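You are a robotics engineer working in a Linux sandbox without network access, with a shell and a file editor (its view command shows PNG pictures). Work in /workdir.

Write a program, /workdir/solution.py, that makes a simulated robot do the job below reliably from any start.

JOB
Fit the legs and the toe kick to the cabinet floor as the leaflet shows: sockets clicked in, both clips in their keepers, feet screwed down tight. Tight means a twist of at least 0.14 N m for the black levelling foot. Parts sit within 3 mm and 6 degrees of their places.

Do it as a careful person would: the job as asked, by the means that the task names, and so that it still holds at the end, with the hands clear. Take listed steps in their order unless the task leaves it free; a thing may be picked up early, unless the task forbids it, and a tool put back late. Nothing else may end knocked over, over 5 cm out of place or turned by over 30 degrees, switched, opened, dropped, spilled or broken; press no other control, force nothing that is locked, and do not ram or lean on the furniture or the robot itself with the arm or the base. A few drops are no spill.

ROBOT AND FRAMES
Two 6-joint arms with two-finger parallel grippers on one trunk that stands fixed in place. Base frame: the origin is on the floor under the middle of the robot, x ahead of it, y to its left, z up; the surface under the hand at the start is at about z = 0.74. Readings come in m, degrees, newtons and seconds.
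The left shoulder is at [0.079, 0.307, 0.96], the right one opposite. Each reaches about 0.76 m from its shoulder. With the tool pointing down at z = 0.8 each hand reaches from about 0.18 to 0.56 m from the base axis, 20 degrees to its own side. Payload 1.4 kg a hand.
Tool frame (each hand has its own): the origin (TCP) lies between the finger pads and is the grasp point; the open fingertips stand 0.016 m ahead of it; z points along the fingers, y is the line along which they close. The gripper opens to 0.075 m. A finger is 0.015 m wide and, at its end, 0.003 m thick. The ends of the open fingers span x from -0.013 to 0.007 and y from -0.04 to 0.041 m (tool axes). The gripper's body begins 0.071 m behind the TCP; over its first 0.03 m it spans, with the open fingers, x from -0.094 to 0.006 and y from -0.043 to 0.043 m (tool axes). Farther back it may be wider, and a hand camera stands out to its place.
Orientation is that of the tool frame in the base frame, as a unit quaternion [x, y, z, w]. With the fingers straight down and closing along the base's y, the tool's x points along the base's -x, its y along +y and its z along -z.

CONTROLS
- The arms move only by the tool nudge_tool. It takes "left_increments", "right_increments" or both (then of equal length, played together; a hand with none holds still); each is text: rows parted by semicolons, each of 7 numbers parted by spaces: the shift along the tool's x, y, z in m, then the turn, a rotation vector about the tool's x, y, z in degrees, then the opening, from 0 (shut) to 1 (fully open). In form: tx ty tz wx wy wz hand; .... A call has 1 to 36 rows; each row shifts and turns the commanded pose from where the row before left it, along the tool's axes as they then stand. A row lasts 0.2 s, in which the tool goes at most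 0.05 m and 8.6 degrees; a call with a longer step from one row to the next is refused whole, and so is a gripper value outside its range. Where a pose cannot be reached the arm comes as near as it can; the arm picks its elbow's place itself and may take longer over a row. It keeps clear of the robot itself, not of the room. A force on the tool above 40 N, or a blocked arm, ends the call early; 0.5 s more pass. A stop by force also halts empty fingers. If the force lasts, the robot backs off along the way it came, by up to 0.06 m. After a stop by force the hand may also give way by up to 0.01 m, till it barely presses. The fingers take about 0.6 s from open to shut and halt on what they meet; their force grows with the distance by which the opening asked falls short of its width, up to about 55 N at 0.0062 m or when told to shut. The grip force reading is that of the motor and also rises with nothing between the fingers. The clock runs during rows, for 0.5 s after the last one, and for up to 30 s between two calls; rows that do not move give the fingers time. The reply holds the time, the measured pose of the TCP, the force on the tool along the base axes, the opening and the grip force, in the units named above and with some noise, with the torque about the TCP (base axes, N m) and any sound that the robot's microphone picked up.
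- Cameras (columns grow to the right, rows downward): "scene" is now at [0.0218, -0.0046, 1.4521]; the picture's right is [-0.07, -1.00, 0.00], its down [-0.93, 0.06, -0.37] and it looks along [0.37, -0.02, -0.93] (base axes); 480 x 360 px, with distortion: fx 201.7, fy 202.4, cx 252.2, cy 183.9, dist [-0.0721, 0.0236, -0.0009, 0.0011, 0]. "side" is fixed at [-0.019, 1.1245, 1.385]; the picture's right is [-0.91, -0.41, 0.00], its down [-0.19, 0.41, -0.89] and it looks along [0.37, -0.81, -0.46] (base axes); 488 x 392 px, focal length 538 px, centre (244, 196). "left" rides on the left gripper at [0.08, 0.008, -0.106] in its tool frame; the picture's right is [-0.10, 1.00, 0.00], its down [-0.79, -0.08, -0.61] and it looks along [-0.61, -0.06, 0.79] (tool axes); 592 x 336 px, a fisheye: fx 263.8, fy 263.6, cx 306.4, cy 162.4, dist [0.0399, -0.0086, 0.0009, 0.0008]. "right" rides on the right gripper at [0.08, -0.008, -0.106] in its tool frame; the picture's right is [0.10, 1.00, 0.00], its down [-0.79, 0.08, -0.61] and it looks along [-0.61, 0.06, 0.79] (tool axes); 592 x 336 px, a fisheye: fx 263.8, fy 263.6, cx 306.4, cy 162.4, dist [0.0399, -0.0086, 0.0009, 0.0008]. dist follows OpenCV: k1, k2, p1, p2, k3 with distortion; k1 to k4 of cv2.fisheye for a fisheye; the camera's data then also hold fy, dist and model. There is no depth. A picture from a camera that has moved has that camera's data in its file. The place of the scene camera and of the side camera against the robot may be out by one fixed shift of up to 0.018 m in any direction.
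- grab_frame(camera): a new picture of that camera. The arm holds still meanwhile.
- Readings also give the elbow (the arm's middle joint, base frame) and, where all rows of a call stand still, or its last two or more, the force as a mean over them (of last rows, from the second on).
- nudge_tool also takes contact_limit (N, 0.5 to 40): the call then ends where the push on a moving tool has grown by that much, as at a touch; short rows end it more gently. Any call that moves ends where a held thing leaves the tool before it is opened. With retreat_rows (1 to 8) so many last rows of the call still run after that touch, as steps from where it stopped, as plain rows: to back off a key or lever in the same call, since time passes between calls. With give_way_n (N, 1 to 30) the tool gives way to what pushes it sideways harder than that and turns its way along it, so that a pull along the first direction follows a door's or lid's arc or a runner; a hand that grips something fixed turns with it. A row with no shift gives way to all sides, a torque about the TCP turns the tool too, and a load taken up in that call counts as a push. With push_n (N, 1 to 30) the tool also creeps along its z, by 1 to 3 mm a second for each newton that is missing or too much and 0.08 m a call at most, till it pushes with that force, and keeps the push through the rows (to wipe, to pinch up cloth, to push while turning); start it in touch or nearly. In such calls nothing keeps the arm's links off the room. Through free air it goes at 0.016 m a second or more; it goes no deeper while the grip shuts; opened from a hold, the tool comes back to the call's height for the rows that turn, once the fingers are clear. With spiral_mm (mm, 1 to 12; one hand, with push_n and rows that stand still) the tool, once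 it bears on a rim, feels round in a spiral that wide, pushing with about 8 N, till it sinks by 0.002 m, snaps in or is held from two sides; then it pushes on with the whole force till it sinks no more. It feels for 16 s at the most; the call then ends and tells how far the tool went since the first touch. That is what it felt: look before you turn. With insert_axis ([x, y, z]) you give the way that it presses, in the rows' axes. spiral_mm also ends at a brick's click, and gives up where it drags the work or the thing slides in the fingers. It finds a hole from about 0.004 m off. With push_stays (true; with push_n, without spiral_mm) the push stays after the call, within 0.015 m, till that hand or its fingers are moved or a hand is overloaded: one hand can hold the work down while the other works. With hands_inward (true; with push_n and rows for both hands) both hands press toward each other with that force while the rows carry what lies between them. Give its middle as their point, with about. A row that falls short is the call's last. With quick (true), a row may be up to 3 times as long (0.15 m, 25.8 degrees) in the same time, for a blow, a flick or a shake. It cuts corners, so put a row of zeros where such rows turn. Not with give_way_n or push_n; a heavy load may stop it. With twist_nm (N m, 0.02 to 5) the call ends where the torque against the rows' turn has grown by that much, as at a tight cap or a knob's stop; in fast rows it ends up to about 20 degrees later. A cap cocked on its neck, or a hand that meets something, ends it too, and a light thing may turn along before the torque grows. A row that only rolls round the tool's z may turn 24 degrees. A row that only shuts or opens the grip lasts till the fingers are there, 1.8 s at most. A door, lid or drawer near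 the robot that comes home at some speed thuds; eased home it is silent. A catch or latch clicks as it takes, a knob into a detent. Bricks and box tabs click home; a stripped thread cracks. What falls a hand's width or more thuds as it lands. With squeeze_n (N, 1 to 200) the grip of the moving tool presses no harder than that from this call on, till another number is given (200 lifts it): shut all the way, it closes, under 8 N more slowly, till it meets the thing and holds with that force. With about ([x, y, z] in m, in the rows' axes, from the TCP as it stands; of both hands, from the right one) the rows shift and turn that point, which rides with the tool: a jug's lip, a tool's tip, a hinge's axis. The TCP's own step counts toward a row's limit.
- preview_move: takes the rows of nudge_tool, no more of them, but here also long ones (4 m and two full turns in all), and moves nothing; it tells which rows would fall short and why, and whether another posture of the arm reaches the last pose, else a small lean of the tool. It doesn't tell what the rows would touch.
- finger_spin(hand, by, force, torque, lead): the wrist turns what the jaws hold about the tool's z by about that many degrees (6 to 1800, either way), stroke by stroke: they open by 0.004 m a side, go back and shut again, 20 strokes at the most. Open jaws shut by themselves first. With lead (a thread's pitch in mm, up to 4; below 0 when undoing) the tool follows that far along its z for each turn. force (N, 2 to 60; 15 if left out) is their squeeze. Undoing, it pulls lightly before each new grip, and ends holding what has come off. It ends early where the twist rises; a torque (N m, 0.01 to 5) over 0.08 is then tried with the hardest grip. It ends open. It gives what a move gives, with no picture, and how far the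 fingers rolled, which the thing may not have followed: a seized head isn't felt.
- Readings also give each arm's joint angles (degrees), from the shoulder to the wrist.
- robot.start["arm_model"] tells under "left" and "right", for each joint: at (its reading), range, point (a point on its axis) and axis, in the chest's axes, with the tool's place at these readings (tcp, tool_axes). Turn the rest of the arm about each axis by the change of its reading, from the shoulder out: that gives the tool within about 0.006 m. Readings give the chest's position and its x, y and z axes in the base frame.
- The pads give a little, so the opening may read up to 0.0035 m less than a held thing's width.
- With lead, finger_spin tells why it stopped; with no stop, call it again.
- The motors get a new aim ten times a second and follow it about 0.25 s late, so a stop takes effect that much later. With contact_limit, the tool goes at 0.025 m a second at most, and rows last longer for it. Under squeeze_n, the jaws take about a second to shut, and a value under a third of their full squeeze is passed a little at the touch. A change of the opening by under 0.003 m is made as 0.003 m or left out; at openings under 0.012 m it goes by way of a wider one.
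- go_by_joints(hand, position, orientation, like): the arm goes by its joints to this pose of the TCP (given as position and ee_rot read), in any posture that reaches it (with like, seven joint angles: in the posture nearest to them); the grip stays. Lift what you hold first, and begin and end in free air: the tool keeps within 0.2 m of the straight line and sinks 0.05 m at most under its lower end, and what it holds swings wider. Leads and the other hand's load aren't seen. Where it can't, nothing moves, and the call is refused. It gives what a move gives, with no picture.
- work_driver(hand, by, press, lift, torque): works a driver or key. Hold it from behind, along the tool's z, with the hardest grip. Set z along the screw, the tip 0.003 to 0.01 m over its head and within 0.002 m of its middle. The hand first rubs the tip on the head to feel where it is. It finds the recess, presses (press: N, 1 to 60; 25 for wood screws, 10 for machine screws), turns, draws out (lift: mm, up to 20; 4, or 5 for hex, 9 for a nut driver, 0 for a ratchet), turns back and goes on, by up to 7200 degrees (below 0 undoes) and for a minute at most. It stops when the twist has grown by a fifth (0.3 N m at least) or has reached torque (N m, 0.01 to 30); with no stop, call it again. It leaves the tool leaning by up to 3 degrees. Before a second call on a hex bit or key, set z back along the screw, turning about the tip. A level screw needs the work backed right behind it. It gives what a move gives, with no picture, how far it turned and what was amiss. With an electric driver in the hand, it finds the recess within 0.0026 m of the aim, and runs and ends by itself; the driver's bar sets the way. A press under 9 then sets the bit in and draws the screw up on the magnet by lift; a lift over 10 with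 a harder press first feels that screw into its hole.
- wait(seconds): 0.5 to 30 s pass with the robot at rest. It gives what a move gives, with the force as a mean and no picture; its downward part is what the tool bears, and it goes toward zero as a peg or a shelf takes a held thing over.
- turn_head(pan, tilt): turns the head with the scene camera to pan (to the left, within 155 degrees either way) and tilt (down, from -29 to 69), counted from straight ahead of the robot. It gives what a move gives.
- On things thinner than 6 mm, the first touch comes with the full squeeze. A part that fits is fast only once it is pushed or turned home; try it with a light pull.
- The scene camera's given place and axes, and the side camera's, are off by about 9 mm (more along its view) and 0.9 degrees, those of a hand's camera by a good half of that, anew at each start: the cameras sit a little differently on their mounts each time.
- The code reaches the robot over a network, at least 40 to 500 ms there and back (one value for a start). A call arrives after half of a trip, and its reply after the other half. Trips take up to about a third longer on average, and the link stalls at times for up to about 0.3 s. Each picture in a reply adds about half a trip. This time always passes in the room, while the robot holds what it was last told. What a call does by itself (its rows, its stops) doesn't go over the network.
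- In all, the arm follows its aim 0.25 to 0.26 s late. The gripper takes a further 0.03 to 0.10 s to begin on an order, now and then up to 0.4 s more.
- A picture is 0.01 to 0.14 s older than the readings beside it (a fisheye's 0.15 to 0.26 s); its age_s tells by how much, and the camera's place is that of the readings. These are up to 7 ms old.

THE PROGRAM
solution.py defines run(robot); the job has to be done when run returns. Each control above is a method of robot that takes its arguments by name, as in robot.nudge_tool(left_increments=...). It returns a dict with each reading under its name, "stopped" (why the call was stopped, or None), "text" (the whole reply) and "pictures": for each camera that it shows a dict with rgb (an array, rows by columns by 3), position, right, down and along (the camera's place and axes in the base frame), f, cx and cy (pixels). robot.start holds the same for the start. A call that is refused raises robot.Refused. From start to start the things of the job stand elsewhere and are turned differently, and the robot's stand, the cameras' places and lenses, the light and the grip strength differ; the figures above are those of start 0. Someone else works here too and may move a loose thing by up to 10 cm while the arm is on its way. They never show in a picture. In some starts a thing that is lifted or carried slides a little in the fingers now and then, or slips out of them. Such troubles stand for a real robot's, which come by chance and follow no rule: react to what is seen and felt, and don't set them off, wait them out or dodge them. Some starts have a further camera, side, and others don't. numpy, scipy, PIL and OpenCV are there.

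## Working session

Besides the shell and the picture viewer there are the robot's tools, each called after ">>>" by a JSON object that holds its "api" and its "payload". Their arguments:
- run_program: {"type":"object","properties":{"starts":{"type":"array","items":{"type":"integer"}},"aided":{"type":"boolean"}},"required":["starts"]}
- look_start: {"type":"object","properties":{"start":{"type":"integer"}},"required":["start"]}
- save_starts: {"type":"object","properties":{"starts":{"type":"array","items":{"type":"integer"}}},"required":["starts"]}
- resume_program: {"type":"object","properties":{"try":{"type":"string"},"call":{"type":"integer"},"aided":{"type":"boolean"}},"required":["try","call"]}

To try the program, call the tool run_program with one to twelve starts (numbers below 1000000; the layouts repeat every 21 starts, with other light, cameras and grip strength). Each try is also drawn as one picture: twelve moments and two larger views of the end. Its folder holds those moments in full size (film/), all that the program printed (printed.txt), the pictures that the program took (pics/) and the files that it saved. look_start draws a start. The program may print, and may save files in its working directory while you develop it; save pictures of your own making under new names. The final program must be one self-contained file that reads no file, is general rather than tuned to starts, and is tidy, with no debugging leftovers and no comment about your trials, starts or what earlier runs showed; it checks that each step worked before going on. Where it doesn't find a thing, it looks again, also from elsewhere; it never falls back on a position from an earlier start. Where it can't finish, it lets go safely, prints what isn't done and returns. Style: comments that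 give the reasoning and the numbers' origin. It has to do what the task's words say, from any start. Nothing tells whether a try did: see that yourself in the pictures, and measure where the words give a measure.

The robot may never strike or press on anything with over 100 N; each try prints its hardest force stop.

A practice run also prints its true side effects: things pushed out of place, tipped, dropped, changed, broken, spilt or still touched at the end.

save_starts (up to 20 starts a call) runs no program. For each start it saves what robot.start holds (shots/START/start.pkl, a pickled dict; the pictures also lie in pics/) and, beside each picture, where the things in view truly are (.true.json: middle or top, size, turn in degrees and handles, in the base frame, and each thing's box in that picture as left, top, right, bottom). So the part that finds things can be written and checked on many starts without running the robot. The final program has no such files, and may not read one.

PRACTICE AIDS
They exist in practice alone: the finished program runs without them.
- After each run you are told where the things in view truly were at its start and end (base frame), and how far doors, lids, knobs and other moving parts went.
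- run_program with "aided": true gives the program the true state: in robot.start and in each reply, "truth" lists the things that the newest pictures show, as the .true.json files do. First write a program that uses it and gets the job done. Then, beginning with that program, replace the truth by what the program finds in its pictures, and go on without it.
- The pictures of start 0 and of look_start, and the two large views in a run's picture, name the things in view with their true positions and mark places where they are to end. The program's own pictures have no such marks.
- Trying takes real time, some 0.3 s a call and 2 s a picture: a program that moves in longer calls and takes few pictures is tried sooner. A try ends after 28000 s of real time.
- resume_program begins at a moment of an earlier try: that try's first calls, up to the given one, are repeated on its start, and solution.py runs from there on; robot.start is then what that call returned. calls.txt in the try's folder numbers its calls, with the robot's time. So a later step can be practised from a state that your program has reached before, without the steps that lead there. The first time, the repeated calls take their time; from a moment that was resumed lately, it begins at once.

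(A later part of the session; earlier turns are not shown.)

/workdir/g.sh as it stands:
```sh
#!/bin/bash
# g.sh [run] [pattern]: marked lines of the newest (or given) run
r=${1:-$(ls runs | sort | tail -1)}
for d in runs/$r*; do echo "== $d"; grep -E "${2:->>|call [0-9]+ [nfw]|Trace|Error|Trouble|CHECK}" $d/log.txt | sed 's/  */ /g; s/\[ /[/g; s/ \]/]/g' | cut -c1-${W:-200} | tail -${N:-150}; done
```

```bash
cd /workdir && sed -n 360,700p src/p9_job.py
```

```text
    def push_home(self, thing, goal, force):
        """Press ever harder until a snap is heard or the force is reached, then ease off."""
        arm, depth = thing.holder, thing.kind.stroke - 0.009
        moves = [(shift(h * UP) @ goal, -3 * UP) for h in np.linspace(depth, 0, 2 + int(depth / 0.006))]
        reached = 3
        for asked in range(min(force, 18), 55, 6):
            reply = arm.work(thing.tip, moves + [(goal, -f * UP) for f in np.arange(reached, asked + 1, 3)])
            moves, reached = [], asked
            if self.snapped or reply["short"] or arm.force[2] > force:
                break
        arm.work(thing.tip, [(goal, -f * UP) for f in np.linspace(reached, 2, 5)])

    def fit_socket(self, seat):
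        socket = self.bring(SOCKETS, seat)
        self.snapped = False
        self.push_home(socket, self.enter(socket, seat, (0, 3.5)), 33)
        if not self.snapped:
            raise Trouble("the socket does not click in")
        self.let_go(socket, self.calibration)

    def fit_leg(self, seat):
        leg = self.bring(LEGS, seat)
        self.snapped = False
        self.push_home(leg, self.enter(leg, seat, (0,)), 9)
        self.let_go(leg, self.calibration)

    def fit_board(self, seat):
        """Nothing guides the board, so it is put down by sight, measured, and set again until
        its keepers stand under the tongues' places; these have 1.5 mm of play."""
        for _ in range(6):
            board = self.in_seat(BOARDS, seat) or self.place_board(seat)
            self.measure_board(board)
            # Along the board a clip can make up for more by turning, and a fitted one proves it right.
            limits = [[0.0027, 0.003] if self.in_seat(CLIPS, X) else [0.0018, 0.0015] for X in self.seats(CLIPS)]
            if (self.keeper_errors(board, seat) < limits).all():
                return
            board.hand_to(None)
        raise Trouble("the toe kick does not come to stand in its place")

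    def keeper_errors(self, board, seat):
        """How far each keeper is from its place, along the board and across it."""
        return np.abs(carry(inverse(self.panel) @ board.pose, KEEPERS) - carry(seat, KEEPERS))[:, :2]

    def place_board(self, seat):
        near = any(gap(t.pose, self.panel @ seat)[0] < 0.02 and gap(t.pose, self.panel @ seat)[1] < 6
                   for t in self.loose(BOARDS))
        if near:
            # Lifted only a little, it may even have a clip in a keeper.
            move = self.approach(lambda: self.plan(BOARDS, self.panel @ seat))
            self.grasp(move, 0.008)
        board = move.thing if near else self.bring(BOARDS, seat)
        for clip in self.things:
            clip.done &= clip.kind is not CLIPS
        self.line_up(board, seat, 0.005 if near else 0.008, 0.002)
        arm, goal = board.holder, shift(0.004 * UP) @ self.line_up(board, seat, 0.004, 0.0012, 0.5)
        # Pressing it down would bend the wrist and push the board along by millimetres. So it is
        # lined up just above the panel, and slides the last bit as the fingers ease.
        for _ in range(30):
            heights = carry(inverse(self.panel) @ board.pose, KEEPERS)[:, 2]
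            if (self.keeper_errors(board, seat) < (0.0008, 0.0006)).all() and np.abs(heights - 0.004).max() < 0.002:
                break
            arm.come_again(0.4 * arm.off(goal, board.tip), board.tip)
        self.let_go(board, self.calibration)
        return board

    def fit_clip(self, seat):
        """Slide the ring down its leg; if the tongue lands on the keeper's rim, turn a little."""
        board, clip = self.in_seat(BOARDS, self.seats(BOARDS)[0]), self.bring(CLIPS, seat)
        x, y, _ = min(carry(inverse(seat) @ board.X, KEEPERS), key=norm)
        arm, goal = clip.holder, self.enter(clip, seat @ rot(2, np.clip(np.degrees(x / -y), -2, 2)), (2.5,))
        # Only a board that has stayed in its place has the tongue in its keeper.
        board.done = False
        arm.work(clip.tip, [(shift(h * UP) @ goal, -UP) for h in (0.045, 0.035, 0.025, 0.017)], rest=0)
        for turn in (0, 2, -2, 4, -4):
            turned = goal @ clip.X @ rot(2, turn) @ inverse(clip.X)
            arm.work(clip.tip, [(shift(h * UP) @ turned, -f * UP)
                                for h, f in ((0.015, 0), (0.011, 1), (0.008, 1), (0.005, 1), (0.002, 2), (0, 3))], rest=2)
            if arm.height_over(goal, clip.tip) < 0.0042:
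                return self.let_go(clip, self.calibration)
            arm.work(clip.tip, [(shift(h * UP) @ turned, 0 * UP) for h in (0.01, 0.016)])
        raise Trouble("the clip's tongue does not go into its keeper")

    def fit_foot(self, seat):
        """Stand the stud in the leg, where it sinks 5 mm before it meets the thread."""
        foot = self.bring(FEET, seat)
        self.enter(foot, seat, (2.5,), 0.005)
        foot.holder.send([shift(0.001 * UP) @ foot.holder.aim])
        self.let_go(foot, self.calibration)
        foot.X = seat @ shift((FEET.stroke - 0.005) * UP)

    # -- screwing

    def screw_down(self, foot, seat):
        """Turn the foot down stroke by stroke, with the arm and grasp that sweep farthest."""
        obstacles = Obstacles(self.heights([foot]))
        sweep = min((Sweep(arm, seat, grasp, obstacles) for arm in self.arms.values()
                     for grasp in FEET.grasps[(tilt(FEET.grasps) > 125) & (FEET.costs == 0)]), key=lambda sweep: sweep.cost)
        arm, first, height = sweep.arm, sweep.headings[0], (foot.X - seat)[2, 3]
        if len(sweep.headings) < 3:
            raise Trouble("no hand can turn the foot")
        arm.travel(sweep.pose(first, 0.04), FULL_OPENING)
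        view = self.picture(arm.name)
        if not self.measure(foot, view) or norm((foot.X - seat)[:2, 3]) > 0.006:
            self.check(foot, seat @ shift(height * UP), 0.006, 12)
        arm.settle(sweep.pose(first, height + 0.018), sweep.tip, 0.002, 2, tries=2)
        unseen = 360
        for _ in range(int(2400 / np.ptp(sweep.headings))):
            arm.settle(sweep.pose(first, height), sweep.tip, tries=3)
            if unseen > 180:
                # A look now and then tells whether the thread draws the foot down as it should.
                height, unseen = self.foot_height(foot, sweep, height), 0
                arm.settle(sweep.pose(first, height), sweep.tip, tries=2)
            arm.anchor(sweep.pose(first, height))
            tight, now, height = self.stroke(sweep, height)
            if tight:
                height = self.foot_height(foot, sweep, height)
                self.withdraw(arm)
                if height > 0.0025:
                    raise Trouble("the foot jams before it is down")
                return
            arm.work(sweep.tip, [(sweep.pose(p, height), 0 * UP) for p in sweep.way(now, first)])
            unseen += first - now
        raise Trouble("the foot does not come tight")

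    def foot_height(self, foot, sweep, expected):
        """How far the foot stands above its seat, seen from between the open fingers."""
        foot.X, foot.cov = sweep.seat @ shift(expected * UP), spread((1.5, 1.5, 0.5), (0.5, 0.5, 0))
        self.measure(foot, self.picture(sweep.arm.name))
        return max(0, (foot.X - sweep.seat)[2, 3])

    def stroke(self, sweep, height):
        """Grip, turn and open. Whether the foot came tight, and the heading and height reached."""
        arm, first, now = sweep.arm, sweep.headings[0], sweep.headings[0]

        def sunk(heading):
            return max(0, height - (first - heading) / 360 * PITCH)

        def turn(headings, push, **options):
            return arm.work(sweep.tip, [(sweep.pose(p, sunk(p)), -push * UP) for p in headings], **options)

        def tighten():
            """Against the thread's end each further degree adds about 0.1 N m."""
            for more in np.arange(1.5, 14, 1.5):
                turn([now - more], 1, rest=2, squeeze_n=28)
                if arm.torque[2] > TIGHT and arm.send([], rest=3) and arm.torque[2] > TIGHT:
                    return True
            return False

        # The thread ends abruptly. The pads, squeezing 14 N, slip at about 0.5 N m and so spare
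        # it; the stop on twist, which friction can also set off, keeps the slipping short.
        # That stop needs the turn in pieces, as it takes its direction from the whole call.
        arm.send([], 0, rest=2, squeeze_n=14)
        tight, limits, last = False, [0.07, 0.14, 0.25], sweep.headings[-1]
        while limits and now > last and not tight and abs(arm.width - FEET.widths[0]) < 0.005:
            start, now = now, max(now - (120 if sunk(now) > 0.003 else 45), last)
            if turn(sweep.way(start, now), 2, twist_nm=limits[0])["short"] or arm.torque[2] > 0.2:
                now, limits = sweep.reached(), limits[1:]
                tight = tighten()
                now = sweep.reached()
                if not tight:
                    arm.send([], rest=1, squeeze_n=14)
        # The fingers open while they still twist, so that nothing turns the foot back.
        arm.send([], ROUND_THE_FOOT, rest=3)
        return tight, now, sunk(now)

    # -- checking

    def in_seat(self, kind, seat):
        return next((thing for thing in self.things if thing.kind is kind and thing.holder is self.calibration
                     and norm((thing.X - seat)[:2, 3]) < 0.04), None)

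    def measure(self, thing, view):
        """Measure a fitted part against the panel."""
        return self.see_panel(view) and self.see(view, thing, spread(1, 1), spread(4, 6), least=0.45)

    def check(self, thing, seat, within, degrees):
        """See that a part is in its place; if it is not, it counts as loose again."""
        def pictures():
            # The hand that has just let go sees it from above, unless the board is in the way.
            for arm in self.arms.values():
                if norm(arm.pose[:3, 3] - thing.middle) < 0.1 and thing.kind is not CLIPS:
                    yield self.picture(arm.name)
            yield from self.views(thing.middle, 0.09, thing)

        seen = 0
        for view in pictures():
            if self.measure(thing, view):
                X = min(inverse(seat) @ thing.X @ thing.kind.alike, key=lambda X: gap(X, LEVEL)[1])
                angle = tilt(X) if thing.kind in (LEGS, FEET) else gap(X, LEVEL)[1]
                # Seen from above, a height is less sure than a place; least so that of a clip,
                # whose tongue is hidden, and which was felt to go down.
                off = carry(X, thing.kind.shape.middle) - thing.kind.shape.middle
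                off[2] *= 0.3 if thing.kind is CLIPS else 0.6
                if norm(off) < within and angle < degrees:
                    return
                seen += 1
        thing.hand_to(None)
        if not seen:
            self.things.remove(thing)
        raise Trouble(f"the {thing.kind.name} is not in its place")

    def measure_board(self, board):
        """Look across both ends of the board; only they and the keepers show a slide along it."""
        slides = shift(grid((-15, 15), (0, 0), (0, 0), 1.5))
        board.cov = board.cov + spread((4, 1, 0), (0, 0, 0.3))
        for end in carry(self.panel, mm((-150, -85, 30), (150, -85, 30))):
            if not any(self.see_standing(view, board, slides)
                       for view in self.views(end, 0.1, count=2, facing=self.panel[:3, 1])):
                self.things.remove(board)
                raise Trouble("the toe kick is not where it was put")


# --------------------------------------------------------------------------------------- job

class Job(Fitter):
    def open_steps(self):
        """The seats whose part is not yet fitted and checked, in the leaflet's order. Far seats
        come first, as the hand has to lean over the near ones to reach them."""
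        return [(kind, seat) for kind in LEAFLET_ORDER
                for seat in sorted(self.seats(kind), key=lambda X: -(self.panel @ X)[0, 3])
                if not getattr(self.in_seat(kind, seat), "done", False)]

    def prepare(self):
        self.inspect()
        self.search(self.missing)
        self.gather()

    def make_reachable(self):
        """Fingers can only hold the toe kick upright, and so they reach less far than for the rest."""
        for _ in range(3):
            way = self.panel_way()
            if way is None:
                return
            self.draw_panel(way)

    def restore_panel(self):
        """Put the panel back; it stops 15 mm short, as the leaflet may stand right behind."""
        for _ in range(3):
            way = (self.panel_start - self.panel)[:3, 3] * [1, 1, 0]
            if way[0] < 0.035:
                return
            self.push_panel(way - 0.015 * unit(way))
        raise Trouble("the panel does not go back to its place")

    def step(self, kind, seat):
        # The panel lies loose and creeps a little under each push.
        self.calibration.loosen_panel(0.5, 0.1)
        if kind is LEGS and not any(thing.kind is LEGS and thing.done for thing in self.things):
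            self.make_reachable()
        if kind is BOARDS or self.in_seat(kind, seat) is None:
            {SOCKETS: self.fit_socket, LEGS: self.fit_leg, BOARDS: self.fit_board,
             CLIPS: self.fit_clip, FEET: self.fit_foot}[kind](seat)
        thing = self.in_seat(kind, seat)
        if kind is FEET:
            self.screw_down(thing, seat)
        elif kind is not BOARDS:
            # The job allows 3 mm and 6 degrees. A socket that has clicked can be nowhere else.
            self.check(thing, seat, *((0.005, 8) if kind is SOCKETS else (0.0027, 5.5)))
        if kind not in (BOARDS, CLIPS):
            thing.X = seat
        thing.done = True

    def recover(self):
        """Open empty hands before they move, and take stock before a held part is put down."""
        for arm in self.arms.values():
            if arm.load is None and not arm.opening:
                arm.send([], max(arm.width + GAPE, 0.04), rest=3)
        # With the long board a hand cannot get out of the head's view.
        if all(thing.holder not in self.arms.values() for thing in self.things if thing.kind is BOARDS):
            self.look_round()
        for arm in self.arms.values():
            if arm.load:
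                self.set_down(self.plan_aside(arm.load))

    def attempt(self, action, *arguments):
        """Whether an action goes through. Whatever stops it, the hands must stay in control."""
        try:
            action(*arguments)
            return True
        except Exception as trouble:
            self.note(trouble)
            return False

    def note(self, trouble):
        print(f"Setback: {trouble}.")
        self.intent = None
        for arm in self.arms.values():
            if not arm.parked:
                arm.mishaps.append(arm.pose)

    def work(self):
        """Go on with the first open step; after a mishap take stock and try again."""
        self.panel_start = self.panel
        setbacks, fewest, in_order = 0, np.inf, self.attempt(self.prepare)
        while self.open_steps() and setbacks < 10:
            setbacks += 1
            if len(self.open_steps()) < fewest:
                setbacks, fewest = 0, len(self.open_steps())
                for arm in self.arms.values():
                    arm.mishaps.clear()
            in_order = (in_order or self.attempt(self.recover)) and self.attempt(self.step, *self.open_steps()[0])
        if not self.open_steps() and not any(self.attempt(self.restore_panel) for _ in range(2)):
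            print("Not done: the panel lies nearer to the robot than it did.")

    def clear_away(self, arm):
        """What is still held is stood on whatever lies under it, never dropped."""
        if arm.load:
            self.lower(arm.load, 0.3)
            self.let_go(arm.load, None)
        elif not arm.parked:
            arm.send([], max(arm.width, arm.opening, 0.064), rest=3)
            arm.send([shift(0.03 * UP) @ arm.read_pose])
        arm.park()

    def finish(self):
        if any(arm.load for arm in self.arms.values()):
            self.attempt(self.recover)
        for arm in self.arms.values():
            if not any(self.attempt(self.clear_away, arm) for _ in range(3)):
                print(f"Not done: the {arm.name} hand is not back at the robot's side.")
        for kind, seat in self.open_steps():
            print(f"Not done: the {kind.name} at {np.round(seat[:2, 3], 3)} m from the panel's middle.")


def run(robot):
    job = Job(robot)
    # What the head does not make out straight ahead, it may when turned.
    if not any(job.attempt(job.begin, pan) for pan in (0, 15, -15)):
        print("Not done: anything, as the table could not be made out.")
        return
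    job.work()
    job.finish()
```

```bash
cd /workdir && cat src/p8_plan.py
```

```text
# ---------------------------------------------------------------------------------- planning

HOVER = 0.05
# By how much the fingers stand wider than the part as they come and go.
GAPE = 0.014
# The cost of keeping none, one, ... all of the clearances from the things around.
CROWDING = np.array([np.inf, 5, 1.6, 0.6, 0.2, 0])
# What has to be free around a panel that is moved.
PANEL_ROOM = Shape([box((-200, 200), (-135, 135), (0, 99), BLACK)], DARK)


class Access:
    """For a part at a pose: what each grasp (columns) costs each arm (rows), and its tool pose."""

    def __init__(self, arms, kind, pose, obstacles, lift=HOVER, bias=Arm.shyness):
        self.pose, self.widths = pose, kind.widths
        tools = pose @ kind.alike[:, None] @ kind.grasps
        lean = 180 - tilt(tools)
        costs = np.full((len(arms),) + lean.shape, np.inf)
        for cost, arm in zip(costs, arms):
            near = np.nonzero(lean < 62)
            q = arm.joints_at(tools[near])
            room = np.minimum(joint_room(q), joint_room(arm.joints_at(shift(lift * UP) @ tools[near])))
            # The wrist is soft, so a leaning tool presses badly; at the end of a range it
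            # cannot correct its place.
            value = (lean[near] / 30) ** 2 + 6 / np.maximum(room, 1) + (q[:, 5] / 200) ** 2
            for width in np.unique(kind.widths):
                k = np.flatnonzero((room > 2) & (kind.widths[near[1]] == width))
                chosen = near[0][k], near[1][k]
                cost[chosen] = value[k] + CROWDING[arm.clearance(tools[chosen], width + GAPE, obstacles)]
            cost += bias(arm, tools)
        self.costs = costs.min(1)
        self.tools = tools[costs.argmin(1), np.arange(len(kind.grasps))]


class Move:
    """One pick and place: the tool's poses at both ends, and where the part is to be."""

    def __init__(self, arms, thing, start, target, costs):
        self.index = np.unravel_index(costs.argmin(), costs.shape)
        self.thing, self.arm, self.cost = thing, arms[self.index[0]], costs[self.index]
        self.pick, self.place, self.target = start.tools[self.index], target.tools[self.index], target.pose
        self.width, self.final = start.widths[self.index[1]], False
        # Fingers that go down beside the board come along their own line, to keep clear of it.
        self.way_up = -self.pick[:3, 2] / -self.pick[2, 2] if thing.kind is BOARDS else UP
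        self.top = carry(start.pose, thing.kind.points)[:, 2].max() - carry(self.pick, FINGER_POINTS)[:, 2].min()
        self.hover = self.raised(max(HOVER, self.top + 0.02))

    def raised(self, height):
        return shift(height * self.way_up) @ self.pick


class Drag(Move):
    """A way to bring nearer a part that no grasp reaches. The fingertips nip its near end or its
    near wall and lift it a little or, with no width between them, hook into it and draw it along."""

    def __init__(self, arm, thing, pick, width, cost, obstacles):
        self.arm, self.thing, self.pick, self.width, self.final = arm, thing, pick, width, False
        points, tip = carry(thing.pose, thing.kind.points), carry(pick, FINGERTIP)
        self.way_up, self.top, lift = UP, points[:, 2].max() - tip[2], 0.025 * (width > 0)
        self.hover = shift(0.035 * UP) @ pick @ shift(-0.03 * UP)
        # A hook enters from above; a wall comes between the fingers as they go along their line.
        self.entry = pick @ shift(-0.018 * UP) if width else self.raised(self.top + 0.006)
        inward = (shoulder(arm.side) - tip) * [1, 1, 0]
        ways = carry(rot(2, np.arange(-60, 61, 15)), np.outer(np.arange(0.01, 0.145, 0.01), unit(inward)))
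        gains = norm(inward) - norm(inward - ways)
        # A part that is taken by a wall tips as far as the fingers lean. So these straighten up
        # as the reach allows, which is by 0.3 degrees a millimetre.
        swing = rot(2, np.degrees(np.arctan2(pick[1, 2], pick[0, 2])))
        swing = swing @ rot(1, np.minimum(300 * gains, 180 - tilt(pick)) * (width < 0.01)) @ inverse(swing)
        tools = shift(tip + ways) @ swing @ shift(-tip) @ pick

        def room(height):
            part = obstacles.level(carry(shift(ways.reshape(-1, 3) + height * UP), points), -0.006)
            poses = shift(height * UP) @ tools.reshape(-1, 4, 4)
            hand = arm.clearance(poses, 1.3 * width, obstacles) * (joint_room(arm.joints_at(poses)) > 0.5)
            return np.minimum(part, hand).reshape(gains.shape)

        gains /= 1 + CROWDING[np.minimum.accumulate(room(lift), 1)] / 4 + CROWDING[room(0)] / 2
        i, k = np.unravel_index(gains.argmax(), gains.shape)
        self.way, self.track = ways[i, k], [pick, *(shift(lift * UP) @ [pick, *tools[i, :k + 1]]), tools[i, k]]
        self.cost = 30 + cost - 60 * gains.max() if gains.max() > 0.015 else np.inf


def nipped(tool, points):
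    """The tool's pose centred on the points that lie between its fingers, their width, and the
    risk that they slip out: the contacts should face each other, with nothing wider just beyond."""
    x, y, z = 1000 * carry(inverse(tool), points).T
    sections = np.array(FINGER_SECTIONS)[::-1]
    back, front = (np.interp(z, sections[:, 0], sections[:, k]) for k in (1, 2))
    held, beyond = ((z < 13.5 + more) & (x > back - more) & (x < front + more) for more in (-1, 5))
    if held.sum() < 6 or not 15 < np.ptp(y[held]) < 55:
        return tool, 0, np.inf
    low, high = y[held].min(), y[held].max()
    one, other = (np.c_[x, z][held & (np.abs(y - side) < 1)] for side in (low, high))
    skew = cKDTree(one).query(other)[0].min() / (high - low)
    flare, depth = np.ptp(y[beyond]) - (high - low), 13.5 - z[held].min()
    risk = 8 * skew + flare + 12 / depth if skew < 0.35 and flare < 3.5 else np.inf
    return tool @ shift(mm(0, (low + high) / 2, 0)), (high - low) / 1000, risk


class Planner(Survey):
    # Poses through which the panel is about to be moved.
    panel_track = ()
    # The move that is being prepared, and what it costs to give it up.
    intent = None

    def seats(self, kind):
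        """Poses of the fitted parts in the panel's frame."""
        if kind is BOARDS:
            return [shift(mm(0, -99.8, 0))]
        height = {SOCKETS: 0, LEGS: 6, CLIPS: 22, FEET: 84 - 14.6}[kind]
        return [shift(mm(x, y, height)) for x, y in SOCKET_PLACES[-kind.count:]]

    def spots(self, thing, heights):
        """Free, level places where a part can be put down to be taken in another way: upright or,
        as the hand may not be able to right it in one go, overturned no farther than it is."""
        kind, found = thing.kind, []
        rests = [R for R, _ in kind.poses(15 if kind is BOARDS else 45)
                 if not 1 < tilt(R) < 85 and tilt(R) < tilt(thing.pose) + 15]
        floor = np.where(self.mat, heights, 9).astype(np.float32)
        for seat in self.seats(SOCKETS):
            stamp(floor, Shape([box((-50, 50), (-40, 40), (0, 99), BLACK)], DARK), self.panel @ seat)
        stamp(floor, BOARD, self.panel @ self.seats(BOARDS)[0])
        for pose in self.panel_track:
            stamp(floor, PANEL_ROOM, pose)
        points = grid((200, 640), (-480, 480), (0, 0), 20)
        for R in rests:
            outline, taken = carry(R, kind.points)[::3], []
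            around = np.vstack([outline + step for step in grid((-14, 14), (-14, 14), (0, 0), 14)])
            under = floor[cells(points[:, None] + around)]
            # The middle of the table first, as both hands reach it.
            for k in sorted(np.flatnonzero(np.ptp(under, axis=1) < 0.002),
                            key=lambda k: norm(points[k] - [0.38, 0, 0])):
                if under[k].max() < self.support(points[k]) + 0.002 and len(taken) < 14 \
                        and all(norm(points[k] - p) > 0.085 for p in taken):
                    taken.append(points[k])
                    found.append(shift(points[k] + self.support(points[k]) * UP) @ R)
        return found

    def heights_when_fitted(self, thing):
        """The heights around a loose part by the time at which it will be wanted."""
        heights = self.heights([thing])
        for kind in LEAFLET_ORDER[:LEAFLET_ORDER.index(thing.kind) + 1]:
            for seat in self.seats(kind) if kind is not BOARDS or thing.kind is not BOARDS else ():
                stamp(heights, kind.shape, self.panel @ seat)
        return heights

    def access(self, thing, heights=None):
        """The grasps of a loose part where it lies."""
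        obstacles = Obstacles(self.heights([thing]) if heights is None else heights)
        return Access(self.arms.values(), thing.kind, thing.pose, obstacles, bias=self.reluctance)

    def reluctance(self, arm, tools):
        """A hand on its way to a part keeps to its plan unless another is far better."""
        if self.intent is None:
            return arm.shyness(tools)
        move, loyalty = self.intent
        change = 10 * norm((tools - move.pick)[..., :3, 3]) + norm((tools - move.pick)[..., :3, :3]).max(-1)
        return arm.shyness(tools) + loyalty * np.minimum(change + (arm is not move.arm), 1)

    def plan_aside(self, thing):
        """The cheapest move of a part, loose or held, to some free spot near it."""
        arm, heights = thing.holder, self.heights([thing])
        arms = [arm] if arm else list(self.arms.values())
        kind = thing.kind.held_as(thing.X, arm.load_width) if arm else thing.kind
        start, obstacles, moves = None if arm else self.access(thing), Obstacles(self.heights_when_fitted(thing)), []
        # The long board may have no other room than that from which it was taken.
        for X in self.spots(thing, heights) + ([arm.load_from] if arm and thing.kind is BOARDS else []):
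            stage = Access(arms, kind, X, obstacles)
            effort = 5 * norm(X[:3, 3] - thing.middle) + (norm(stage.tools - arm.pose).max(-1) if arm else start.costs)
            moves.append(Move(arms, thing, start or stage, stage, stage.costs + kind.costs + effort))
        return self.cheapest(moves, [] if arm else [thing], f"there is no way to put the {kind.name} aside")

    def lies_on(self, thing, kind, seat):
        """Whether a thing lies on a part's seat (base frame) or within a finger's breadth of it."""
        points = carry(thing.pose, thing.kind.points)
        points = points[points[:, 2] > self.panel[2, 3] + 0.005]
        return cKDTree(carry(seat, kind.points)[:, :2]).query(points[:, :2])[0].min(initial=1) < 0.015

    def goal(self, kind, seat, heights):
        """The grasps at a seat, and what each costs for the fitting itself."""
        goal = Access(self.arms.values(), kind, seat, Obstacles(heights), kind.stroke + 0.025)
        # Beyond 30 degrees of lean the wrist gives way so much under a push that parts jam.
        return goal, (2 * goal.costs + np.maximum(150 - tilt(goal.tools), 0) / 2 + kind.blindness
                      + np.where(kind.costs > 1, np.inf, kind.costs))

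    def panel_way(self):
        """The shift of the panel, if any is needed, that brings the toe kick's place within reach."""
        def cost(nearer):
            return self.goal(BOARDS, shift([-nearer, 0, 0]) @ self.panel @ self.seats(BOARDS)[0], self.fixed)[1].min()

        def rubbing(way):
            track = carry(shift(np.outer((0.3, 0.6, 1), way)) @ self.panel, grid((-195, 195), (-120, 120), (0, 0), 5))
            return (self.fixed[cells(track)] > TABLE + 0.005).sum() + 500 * abs(way[1])

        # These costs stand for some 25 and 15 degrees of lean. The soft arms pull 12 mm short.
        if cost(0) < 4.5:
            return None
        nearer = 0.012 + next((d for d in np.arange(0.01, 0.13, 0.01) if cost(d) < 3.3), 0.13)
        return min((np.array([-nearer, y, 0]) for y in np.arange(-0.03, 0.031, 0.005)), key=rubbing)

    def plan(self, kind, seat):
        """The first move of the cheapest way to bring one of the loose parts to its seat."""
        arms = list(self.arms.values())
        # A part of this kind that lies on the seat has to be the one, or it would be in the way.
        things = [thing for thing in self.loose(kind) if self.lies_on(thing, kind, seat)] or self.loose(kind)
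        if not things:
            raise Trouble(f"no {kind.name} is to be found")
        goal, to_go = self.goal(kind, seat, self.heights(things if len(things) == 1 else ()))
        if not np.isfinite(to_go).any():
            raise Trouble(f"no hand reaches the seat of the {kind.name}")
        starts, moves = {}, []
        for thing in things:
            start = starts[thing] = self.access(thing)
            moves.append(Move(arms, thing, start, goal, start.costs + to_go))
            moves[-1].final = True
        if moves and min(move.cost for move in moves) < to_go.min() + 5:
            return min(moves, key=lambda move: move.cost)

        # Putting a part down on the way costs 4; three times is the most that is planned for.
        for thing, start in starts.items():
            if not np.isfinite(start.costs).any():
                continue
            heights = self.heights([thing])
            obstacles = Obstacles(heights)
            stages = [Access(arms, kind, X, obstacles) for X in self.spots(thing, heights)]
            onward = to_go
            for _ in range(3):
                values = [stage.costs + kind.costs + 4 + (stage.costs + onward).min() for stage in stages]
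                onward = np.min([to_go, *values], 0)
            moves += [Move(arms, thing, start, stage, start.costs + value) for stage, value in zip(stages, values)]
            if min(move.cost for move in moves) < to_go.min() + 10:
                break
        return self.cheapest(moves, things, f"no {kind.name} can be taken")

    def cheapest(self, moves, things, complaint):
        """The cheapest of the moves or, if none can be made, of the ways to drag one of the things."""
        best = min(moves, key=lambda move: move.cost, default=None)
        if best is None or np.isinf(best.cost):
            best = min((d for thing in things for d in self.drags(thing)), key=lambda d: d.cost, default=None)
        if best is None or np.isinf(best.cost):
            raise Trouble(complaint)
        return best

    def drags(self, thing):
        """The most promising ways to drag a small part that lies far out."""
        arm = min(self.arms.values(), key=lambda arm: norm(thing.middle - shoulder(arm.side)))
        x, y, _ = thing.middle - shoulder(arm.side)
        if np.hypot(x, y) < 0.6 or thing.kind is BOARDS:
            return []
        points = carry(thing.pose, np.vstack([run[0] for solid in thing.kind.shape.solids
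                                              for run in solid.edges(UP, 0.0015)]))
        floor, holds, obstacles = points[:, 2].min(), [], Obstacles(self.heights([thing]))
        for heading, lean in itertools.product(np.degrees(np.arctan2(y, x)) + np.arange(-24, 25, 8), range(32, 69, 3)):
            # A nip that fails shoots the part farther out, so a wall is the better hold. A hook
            # would overturn the light clip. On its side the hand reaches 2 cm farther.
            on_side = hand_pose(0 * UP, heading, lean) @ rot(2, [90, -90]) @ shift(-FINGERTIP)
            if thing.kind is SOCKETS and tilt(thing.pose) < 45:
                holds += [(shift(carry(thing.pose, mm(0, 0, 22)) - 0.008 * UP) @ M, 0, lean / 6) for M in on_side]
                continue
            if thing.kind is CLIPS and abs(thing.pose[2, 2]) > 0.9:
                rim = carry(shift([*thing.pose[:2, 3], floor]) @ rot(2, heading), mm(-19, 0, 20))
                holds += [(shift(rim) @ M @ shift(mm(0, 0, 14)), 0.004, lean / 6) for M in on_side]
                continue
            for roll, height in itertools.product(range(-60, 61, 15), np.arange(0.008, 0.033, 0.004)):
                tips = carry(shift([*thing.middle[:2], floor + height]) @ rot(2, heading), grid((8, -34), (0, 0), (0, 0), 2))
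                tools = hand_pose(tips, heading, lean) @ rot(2, roll) @ shift(-FINGERTIP)
                # As far in as the arm reaches.
                holds += [nipped(tool, points) for tool in tools[joint_room(arm.joints_at(tools)) > 1][:1]]
        rated = []
        for tool, width, risk in holds:
            room = joint_room(arm.joints_at(tool)) if np.isfinite(risk) else 0
            if room > 0.5:
                risk += 2 / room + CROWDING[arm.clearance(tool[None], width + GAPE, obstacles)[0]]
                rated += [(tool, width, risk + self.reluctance(arm, tool))] * bool(np.isfinite(risk))
        return [Drag(arm, thing, *hold, obstacles) for hold in sorted(rated, key=lambda hold: hold[2])[:12]]
```

```bash
cd /workdir && W=170 N=90 ./g.sh 054_start161 '>>|Trouble|TROUBLE|Setback|PLAN|plan'
```

```text
== runs/054_start161
 517 >> work 393 F [11.7 3.3 5.2] T [-0.75, 0.39, 0.21] w41.0
 518 >> work 394 F [11. 1.7 4.9] T [-0.28, 0.55, 0.16] w41.0
 519 >> work 395 F [11.7 1.8 6.3] T [-0.62, 0.45, 0.21] w41.0
 520 >> work 396 F [11.5 0. 5.7] T [-0.11, 0.54, 0.13] w41.0
 521 >> work 397 F [12.2 1.8 5.7] T [-0.58, 0.48, 0.21] w41.0
 522 >> work 398 F [-3.4 1.1 2.7] T [-0.21, -0.6, 0.19] w41.0
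 523 >> work 399 F [-3.8 -5.1 1.6] T [0.49, -0.51, 0.07] w41.0
 540 plan leg [313 -148 779] left c1.9 g266 w0.0 lean15 room14 roll5 -> lean15 room23 roll-10 [515 228 764] final 0.1s
 549 plan leg [313 -147 779] left c1.9 g74 w0.0 lean15 room14 roll4 -> lean15 room23 roll19 [514 228 764] final 0.1s
 555 >> grasped leg w30.6 call 421
 561 >> watch 58 q0.69 [-0.3 3.5 38.1] [-0.7 1.1 2.] TRUE [0.6 3.2 37.] y2 t1
 567 >> watch 59 q0.68 [-0.2 -1.1 25.5] [-0.5 0.3 0.7] TRUE [1.1 -1.7 24.] y2 t1
 573 >> work 431 [-0.1 1.5 6.4] [0.4 -0.1 -0.3] F [-0.1 0.3 0.2] T [-0.03, 0.02, -0.02] w30.6
 575 >> work 432 [0.3 2. 0.1] [0.3 -0.1 -0.3] F [1. -0.3 14.4] T [0.01, -0.05, 0.0] w30.6
 577 >> work 433 [0.1 1.3 1.1] [0.3 -0.2 -0.4] F [2.3 -0.6 7.5] T [0.0, 0.01, 0.01] w30.6
 582 >> measure 60 True q0.80 [-0.2 0.9 1.9] [-0.7 -0.1 -0.2] TRUE [-0.1 0.2 0.] y0 t0
 582 plan leg [491 -347 779] right c2.1 g170 w0.0 lean15 room27 roll8 -> lean15 room13 roll4 [491 -31 764] final 0.0s
 588 plan leg [491 -348 779] right c2.1 g170 w0.0 lean15 room27 roll9 -> lean15 room14 roll4 [491 -31 764] final 0.0s
 593 >> grasped leg w30.6 call 447
 598 >> watch 62 q0.73 [2.2 1.3 45.2] [-0.2 -0.7 0.2] TRUE [2.7 0.6 45.] y-1 t0
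 603 >> watch 63 q0.74 [-0.1 -0.3 23.6] [-0.1 0.3 -0.4] TRUE [1.8 -1.4 23.] y-1 t1
 607 >> work 457 [-0.8 1.2 7.4] [0.3 0.2 0.] F [-0.5 -1. 0.6] T [-0.07, 0.03, 0.02] w30.6
 609 >> work 458 [-0.9 1.9 -0.7] [0.4 0.1 -0.1] F [2.3 1.4 11.5] T [0.03, -0.09, 0.02] w30.6
 611 >> work 459 [-0.2 1. 0.6] [0.4 0.1 -0.1] F [-4.6 -3. 2.] T [0.02, -0.01, 0.07] w30.6
 614 >> measure 64 True q0.83 [-0. 0.5 0.6] [-0.2 -0.5 -0.1] TRUE [0.7 -0.5 0.] y-1 t0
 614 plan leg [598 423 780] left c3.0 g75 w0.0 lean22 room13 roll-5 -> lean23 room19 roll21 [392 240 764] final 0.0s
 622 plan leg [603 424 779] left c3.1 g75 w0.0 lean22 room12 roll-3 -> lean23 room19 roll21 [391 239 764] final 0.0s
 629 >> grasped leg w30.6 call 477
 636 >> watch 66 q0.64 [-1.2 2.6 41.2] [-0.8 0.9 1.4] TRUE [-0.2 2.6 41.] y2 t1
 640 >> watch 67 q0.63 [-1.3 0.2 22.8] [-0.3 0.3 1.2] TRUE [-0.8 -1.5 22.] y2 t1
 644 >> work 485 [-0.1 1.7 6.] [0.2 -0.2 -0.2] F [-0.8 0.5 0.7] T [0.0, 0.03, -0.02] w30.6
 646 >> work 486 [1.2 2.2 -0.4] [0.4 -0.3 -0.2] F [-4. -0.1 17.1] T [-0.05, -0.04, 0.01] w30.6
 647 >> work 487 [0.5 1.2 0.7] [0.3 -0.5 -0.4] F [-4.3 0.9 8.8] T [-0.06, -0.04, 0.0] w30.6
 651 >> measure 68 True q0.85 [0.4 0.7 1.4] [-0.8 -0.1 -0.4] TRUE [-0. 0.6 0.] y0 t0
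 651 plan leg [629 346 779] left c3.9 g268 w0.0 lean30 room16 roll4 -> lean30 room28 roll27 [367 -20 764] final 0.1s
 655 plan leg [628 345 779] left c3.9 g268 w0.0 lean30 room16 roll5 -> lean30 room28 roll27 [367 -20 764] final 0.0s
 658 >> grasped leg w30.6 call 499
 666 >> watch 70 q0.71 [-0.5 -1.4 41.4] [-1.1 0.4 -1.] TRUE [-0.9 -1.9 41.] y-2 t0
 670 >> watch 71 q0.69 [-0.4 -0.2 24.8] [0. 0.5 1.1] TRUE [-0.8 -3. 24.] y0 t2
 674 >> work 507 [0.5 1.7 5.4] [0.1 -0.4 -0.4] F [0.5 -0.4 1.7] T [-0.01, 0.03, -0.02] w30.6
 677 >> work 508 [1.7 1.7 -0.3] [0. -0.3 -0.3] F [-0.9 -0.4 13.9] T [-0.03, -0.09, 0.07] w30.6
 679 >> work 509 [1.5 0.3 0.7] [-0.1 -0.3 -0.3] F [-3.6 2.3 7.3] T [-0.06, -0.03, 0.1] w30.6
 683 >> measure 72 True q0.74 [0.6 -0. 0.9] [-0.8 0.4 -0.3] TRUE [-0.1 0.2 0.] y-1 t0
 683 plan toe kick [287 359 789] left c4.7 g120 w0.0 lean22 room13 roll-76 -> lean22 room8 roll97 [558 93 758] final 0.0s
 687 plan toe kick [287 359 783] left c4.7 g120 w0.0 lean22 room13 roll-76 -> lean22 room8 roll97 [558 93 758] final 0.0s
 690 >> grasped toe kick w15.8 call 521
 700 >> watch 74 q0.83 [9. -0.4 18.4] [0.1 -2.1 -0.5] TRUE [7.6 1.9 18.] y0 t3
 706 >> watch 75 q0.81 [0.7 -0.5 6.8] [-0.2 -0.2 0.1] TRUE [1.6 1.3 5.] y1 t1
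 721 >> check_board [2.2 2. -0.5] [-0.1 -0. 0.5] TRUE [2.6 1.4 0.] y0 t0
 721 plan toe kick [549 96 800] left c5.3 g120 w0.0 lean22 room9 roll98 -> lean22 room8 roll97 [557 93 758] final 0.0s
 726 plan toe kick [549 96 801] left c5.5 g120 w0.0 lean23 room9 roll97 -> lean22 room8 roll97 [557 93 758] final 0.0s
 732 >> grasped toe kick w15.8 call 554
 735 >> watch 79 q0.79 [6.2 0.1 4.9] [-0.1 -0.8 0.2] TRUE [5.7 0.7 5.] y0 t1
 740 >> watch 80 q0.83 [-0.2 -1.6 3.4] [-0.3 0. -0.] TRUE [-0.1 -0.8 4.] y0 t1
 757 >> check_board [-0.3 0.5 -0.5] [-0.1 0. 0.5] TRUE [-0.3 0.2 0.] y0 t0
 757 plan toe kick [550 93 800] left c5.6 g120 w0.0 lean22 room9 roll98 -> lean22 room8 roll97 [557 93 758] final 0.0s
 761 plan toe kick [551 93 801] left c5.9 g120 w0.0 lean23 room8 roll98 -> lean22 room8 roll97 [557 93 758] final 0.0s
 767 >> grasped toe kick w15.8 call 586
 769 >> watch 84 q0.82 [4.1 -1.1 6.] [0.2 -1.3 0.4] TRUE [3.8 -0.5 5.] y0 t1
 774 >> watch 85 q0.83 [-0.5 -0.1 4.9] [-0.1 0.1 -0.1] TRUE [-0.2 0.2 5.] y0 t0
 784 >> check_board [-0.6 0.9 -0.5] [-0.1 -0. -0.1] TRUE [-0.4 1.2 0.] y0 t0
 785 plan clip [696 -261 750] right c11.5 g60 w0.5 lean38 room9 roll1 -> lean38 room29 roll-38 [380 80 758] STAGE 0.9s
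 794 plan clip [700 -261 750] right c11.5 g60 w0.5 lean38 room8 roll1 -> lean38 room29 roll-38 [380 80 758] STAGE 0.8s
 798 >> grasped clip w40.7 call 611
 805 >> watch 89 q0.83 [102.1 124.6 7.7] [1.1 0.1 51.2] TRUE [111.2 128.6 8.] y51 t1
 810 >> lower 780.3:0.9 778.0:2.0 775.7:0.8 773.4:2.6 773.1:4.9 [99.1 118.3 -22.5] [-0.3 0.9 50.2]
 811 plan clip [390 86 768] left c2.7 g240 w0.0 lean8 room29 roll77 -> lean8 room18 roll4 [514 227 780] final 0.0s
 817 plan clip [390 86 768] left c2.7 g240 w0.0 lean8 room30 roll77 -> lean8 room18 roll4 [514 227 780] final 0.0s
 821 >> grasped clip w40.7 call 631
 825 >> watch 91 q0.71 [3.6 4.4 89.9] [0.7 -0.3 0.6] TRUE [3.4 4.2 90.] y0 t1
 828 >> watch 92 q0.74 [0.8 0.4 68.9] [0.7 -0.1 -0.4] TRUE [0.8 -0. 68.] y-1 t0
 838 >> work 641 [1.8 0.7 52.7] [0.1 -0.8 -1.4] F [0.9 -0.1 0.] T [0.04, 0.07, -0.01] w40.7
 840 >> work 642 [1.3 1. 19.8] [0.1 -0.8 -1.5] F [-0.7 0.3 1.5] T [0.0, 0.0, -0.02] w40.7
 842 >> work 643 [1.6 1.5 0.8] [0.2 -0.8 -1.4] F [1. -1.4 4.1] T [0.04, -0.2, 0.07] w40.7
 848 >> measure 93 True q0.82 [1.7 -0.2 2.6] [0.8 -1.3 -1.2] TRUE [0.7 1. 0.] y-2 t0
 855 >> check_board [-0.5 1. -0.6] [-0.1 0. -0.1] TRUE [-0.4 1.2 0.] y0 t0
 855 !! TROUBLE no clip can be taken call 654 pic 95 attempt step fit_clip bring approach plan cheapest
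 858 !! TROUBLE no clip can be taken call 656 pic 96 attempt step fit_clip bring approach plan cheapest
 859 !! TROUBLE no clip can be taken call 657 pic 97 attempt step fit_clip bring approach plan cheapest
 860 !! TROUBLE no clip can be taken call 658 pic 98 attempt step fit_clip bring approach plan cheapest
 861 !! TROUBLE no clip can be taken call 659 pic 99 attempt step fit_clip bring approach plan cheapest
 862 !! TROUBLE no clip can be taken call 660 pic 100 attempt step fit_clip bring approach plan cheapest
 move = self.approach(lambda: self.plan(kind, self.panel @ seat))
 move = plan()
 move = self.approach(lambda: self.plan(kind, self.panel @ seat))
 File "solution.py", line 2847, in _planned
 File "solution.py", line 2019, in plan
 raise Trouble(complaint)
<run_path>.Trouble: no clip can be taken
 if Dev.troubles>=MAX_TROUBLES: raise TooMany('too many troubles')
```

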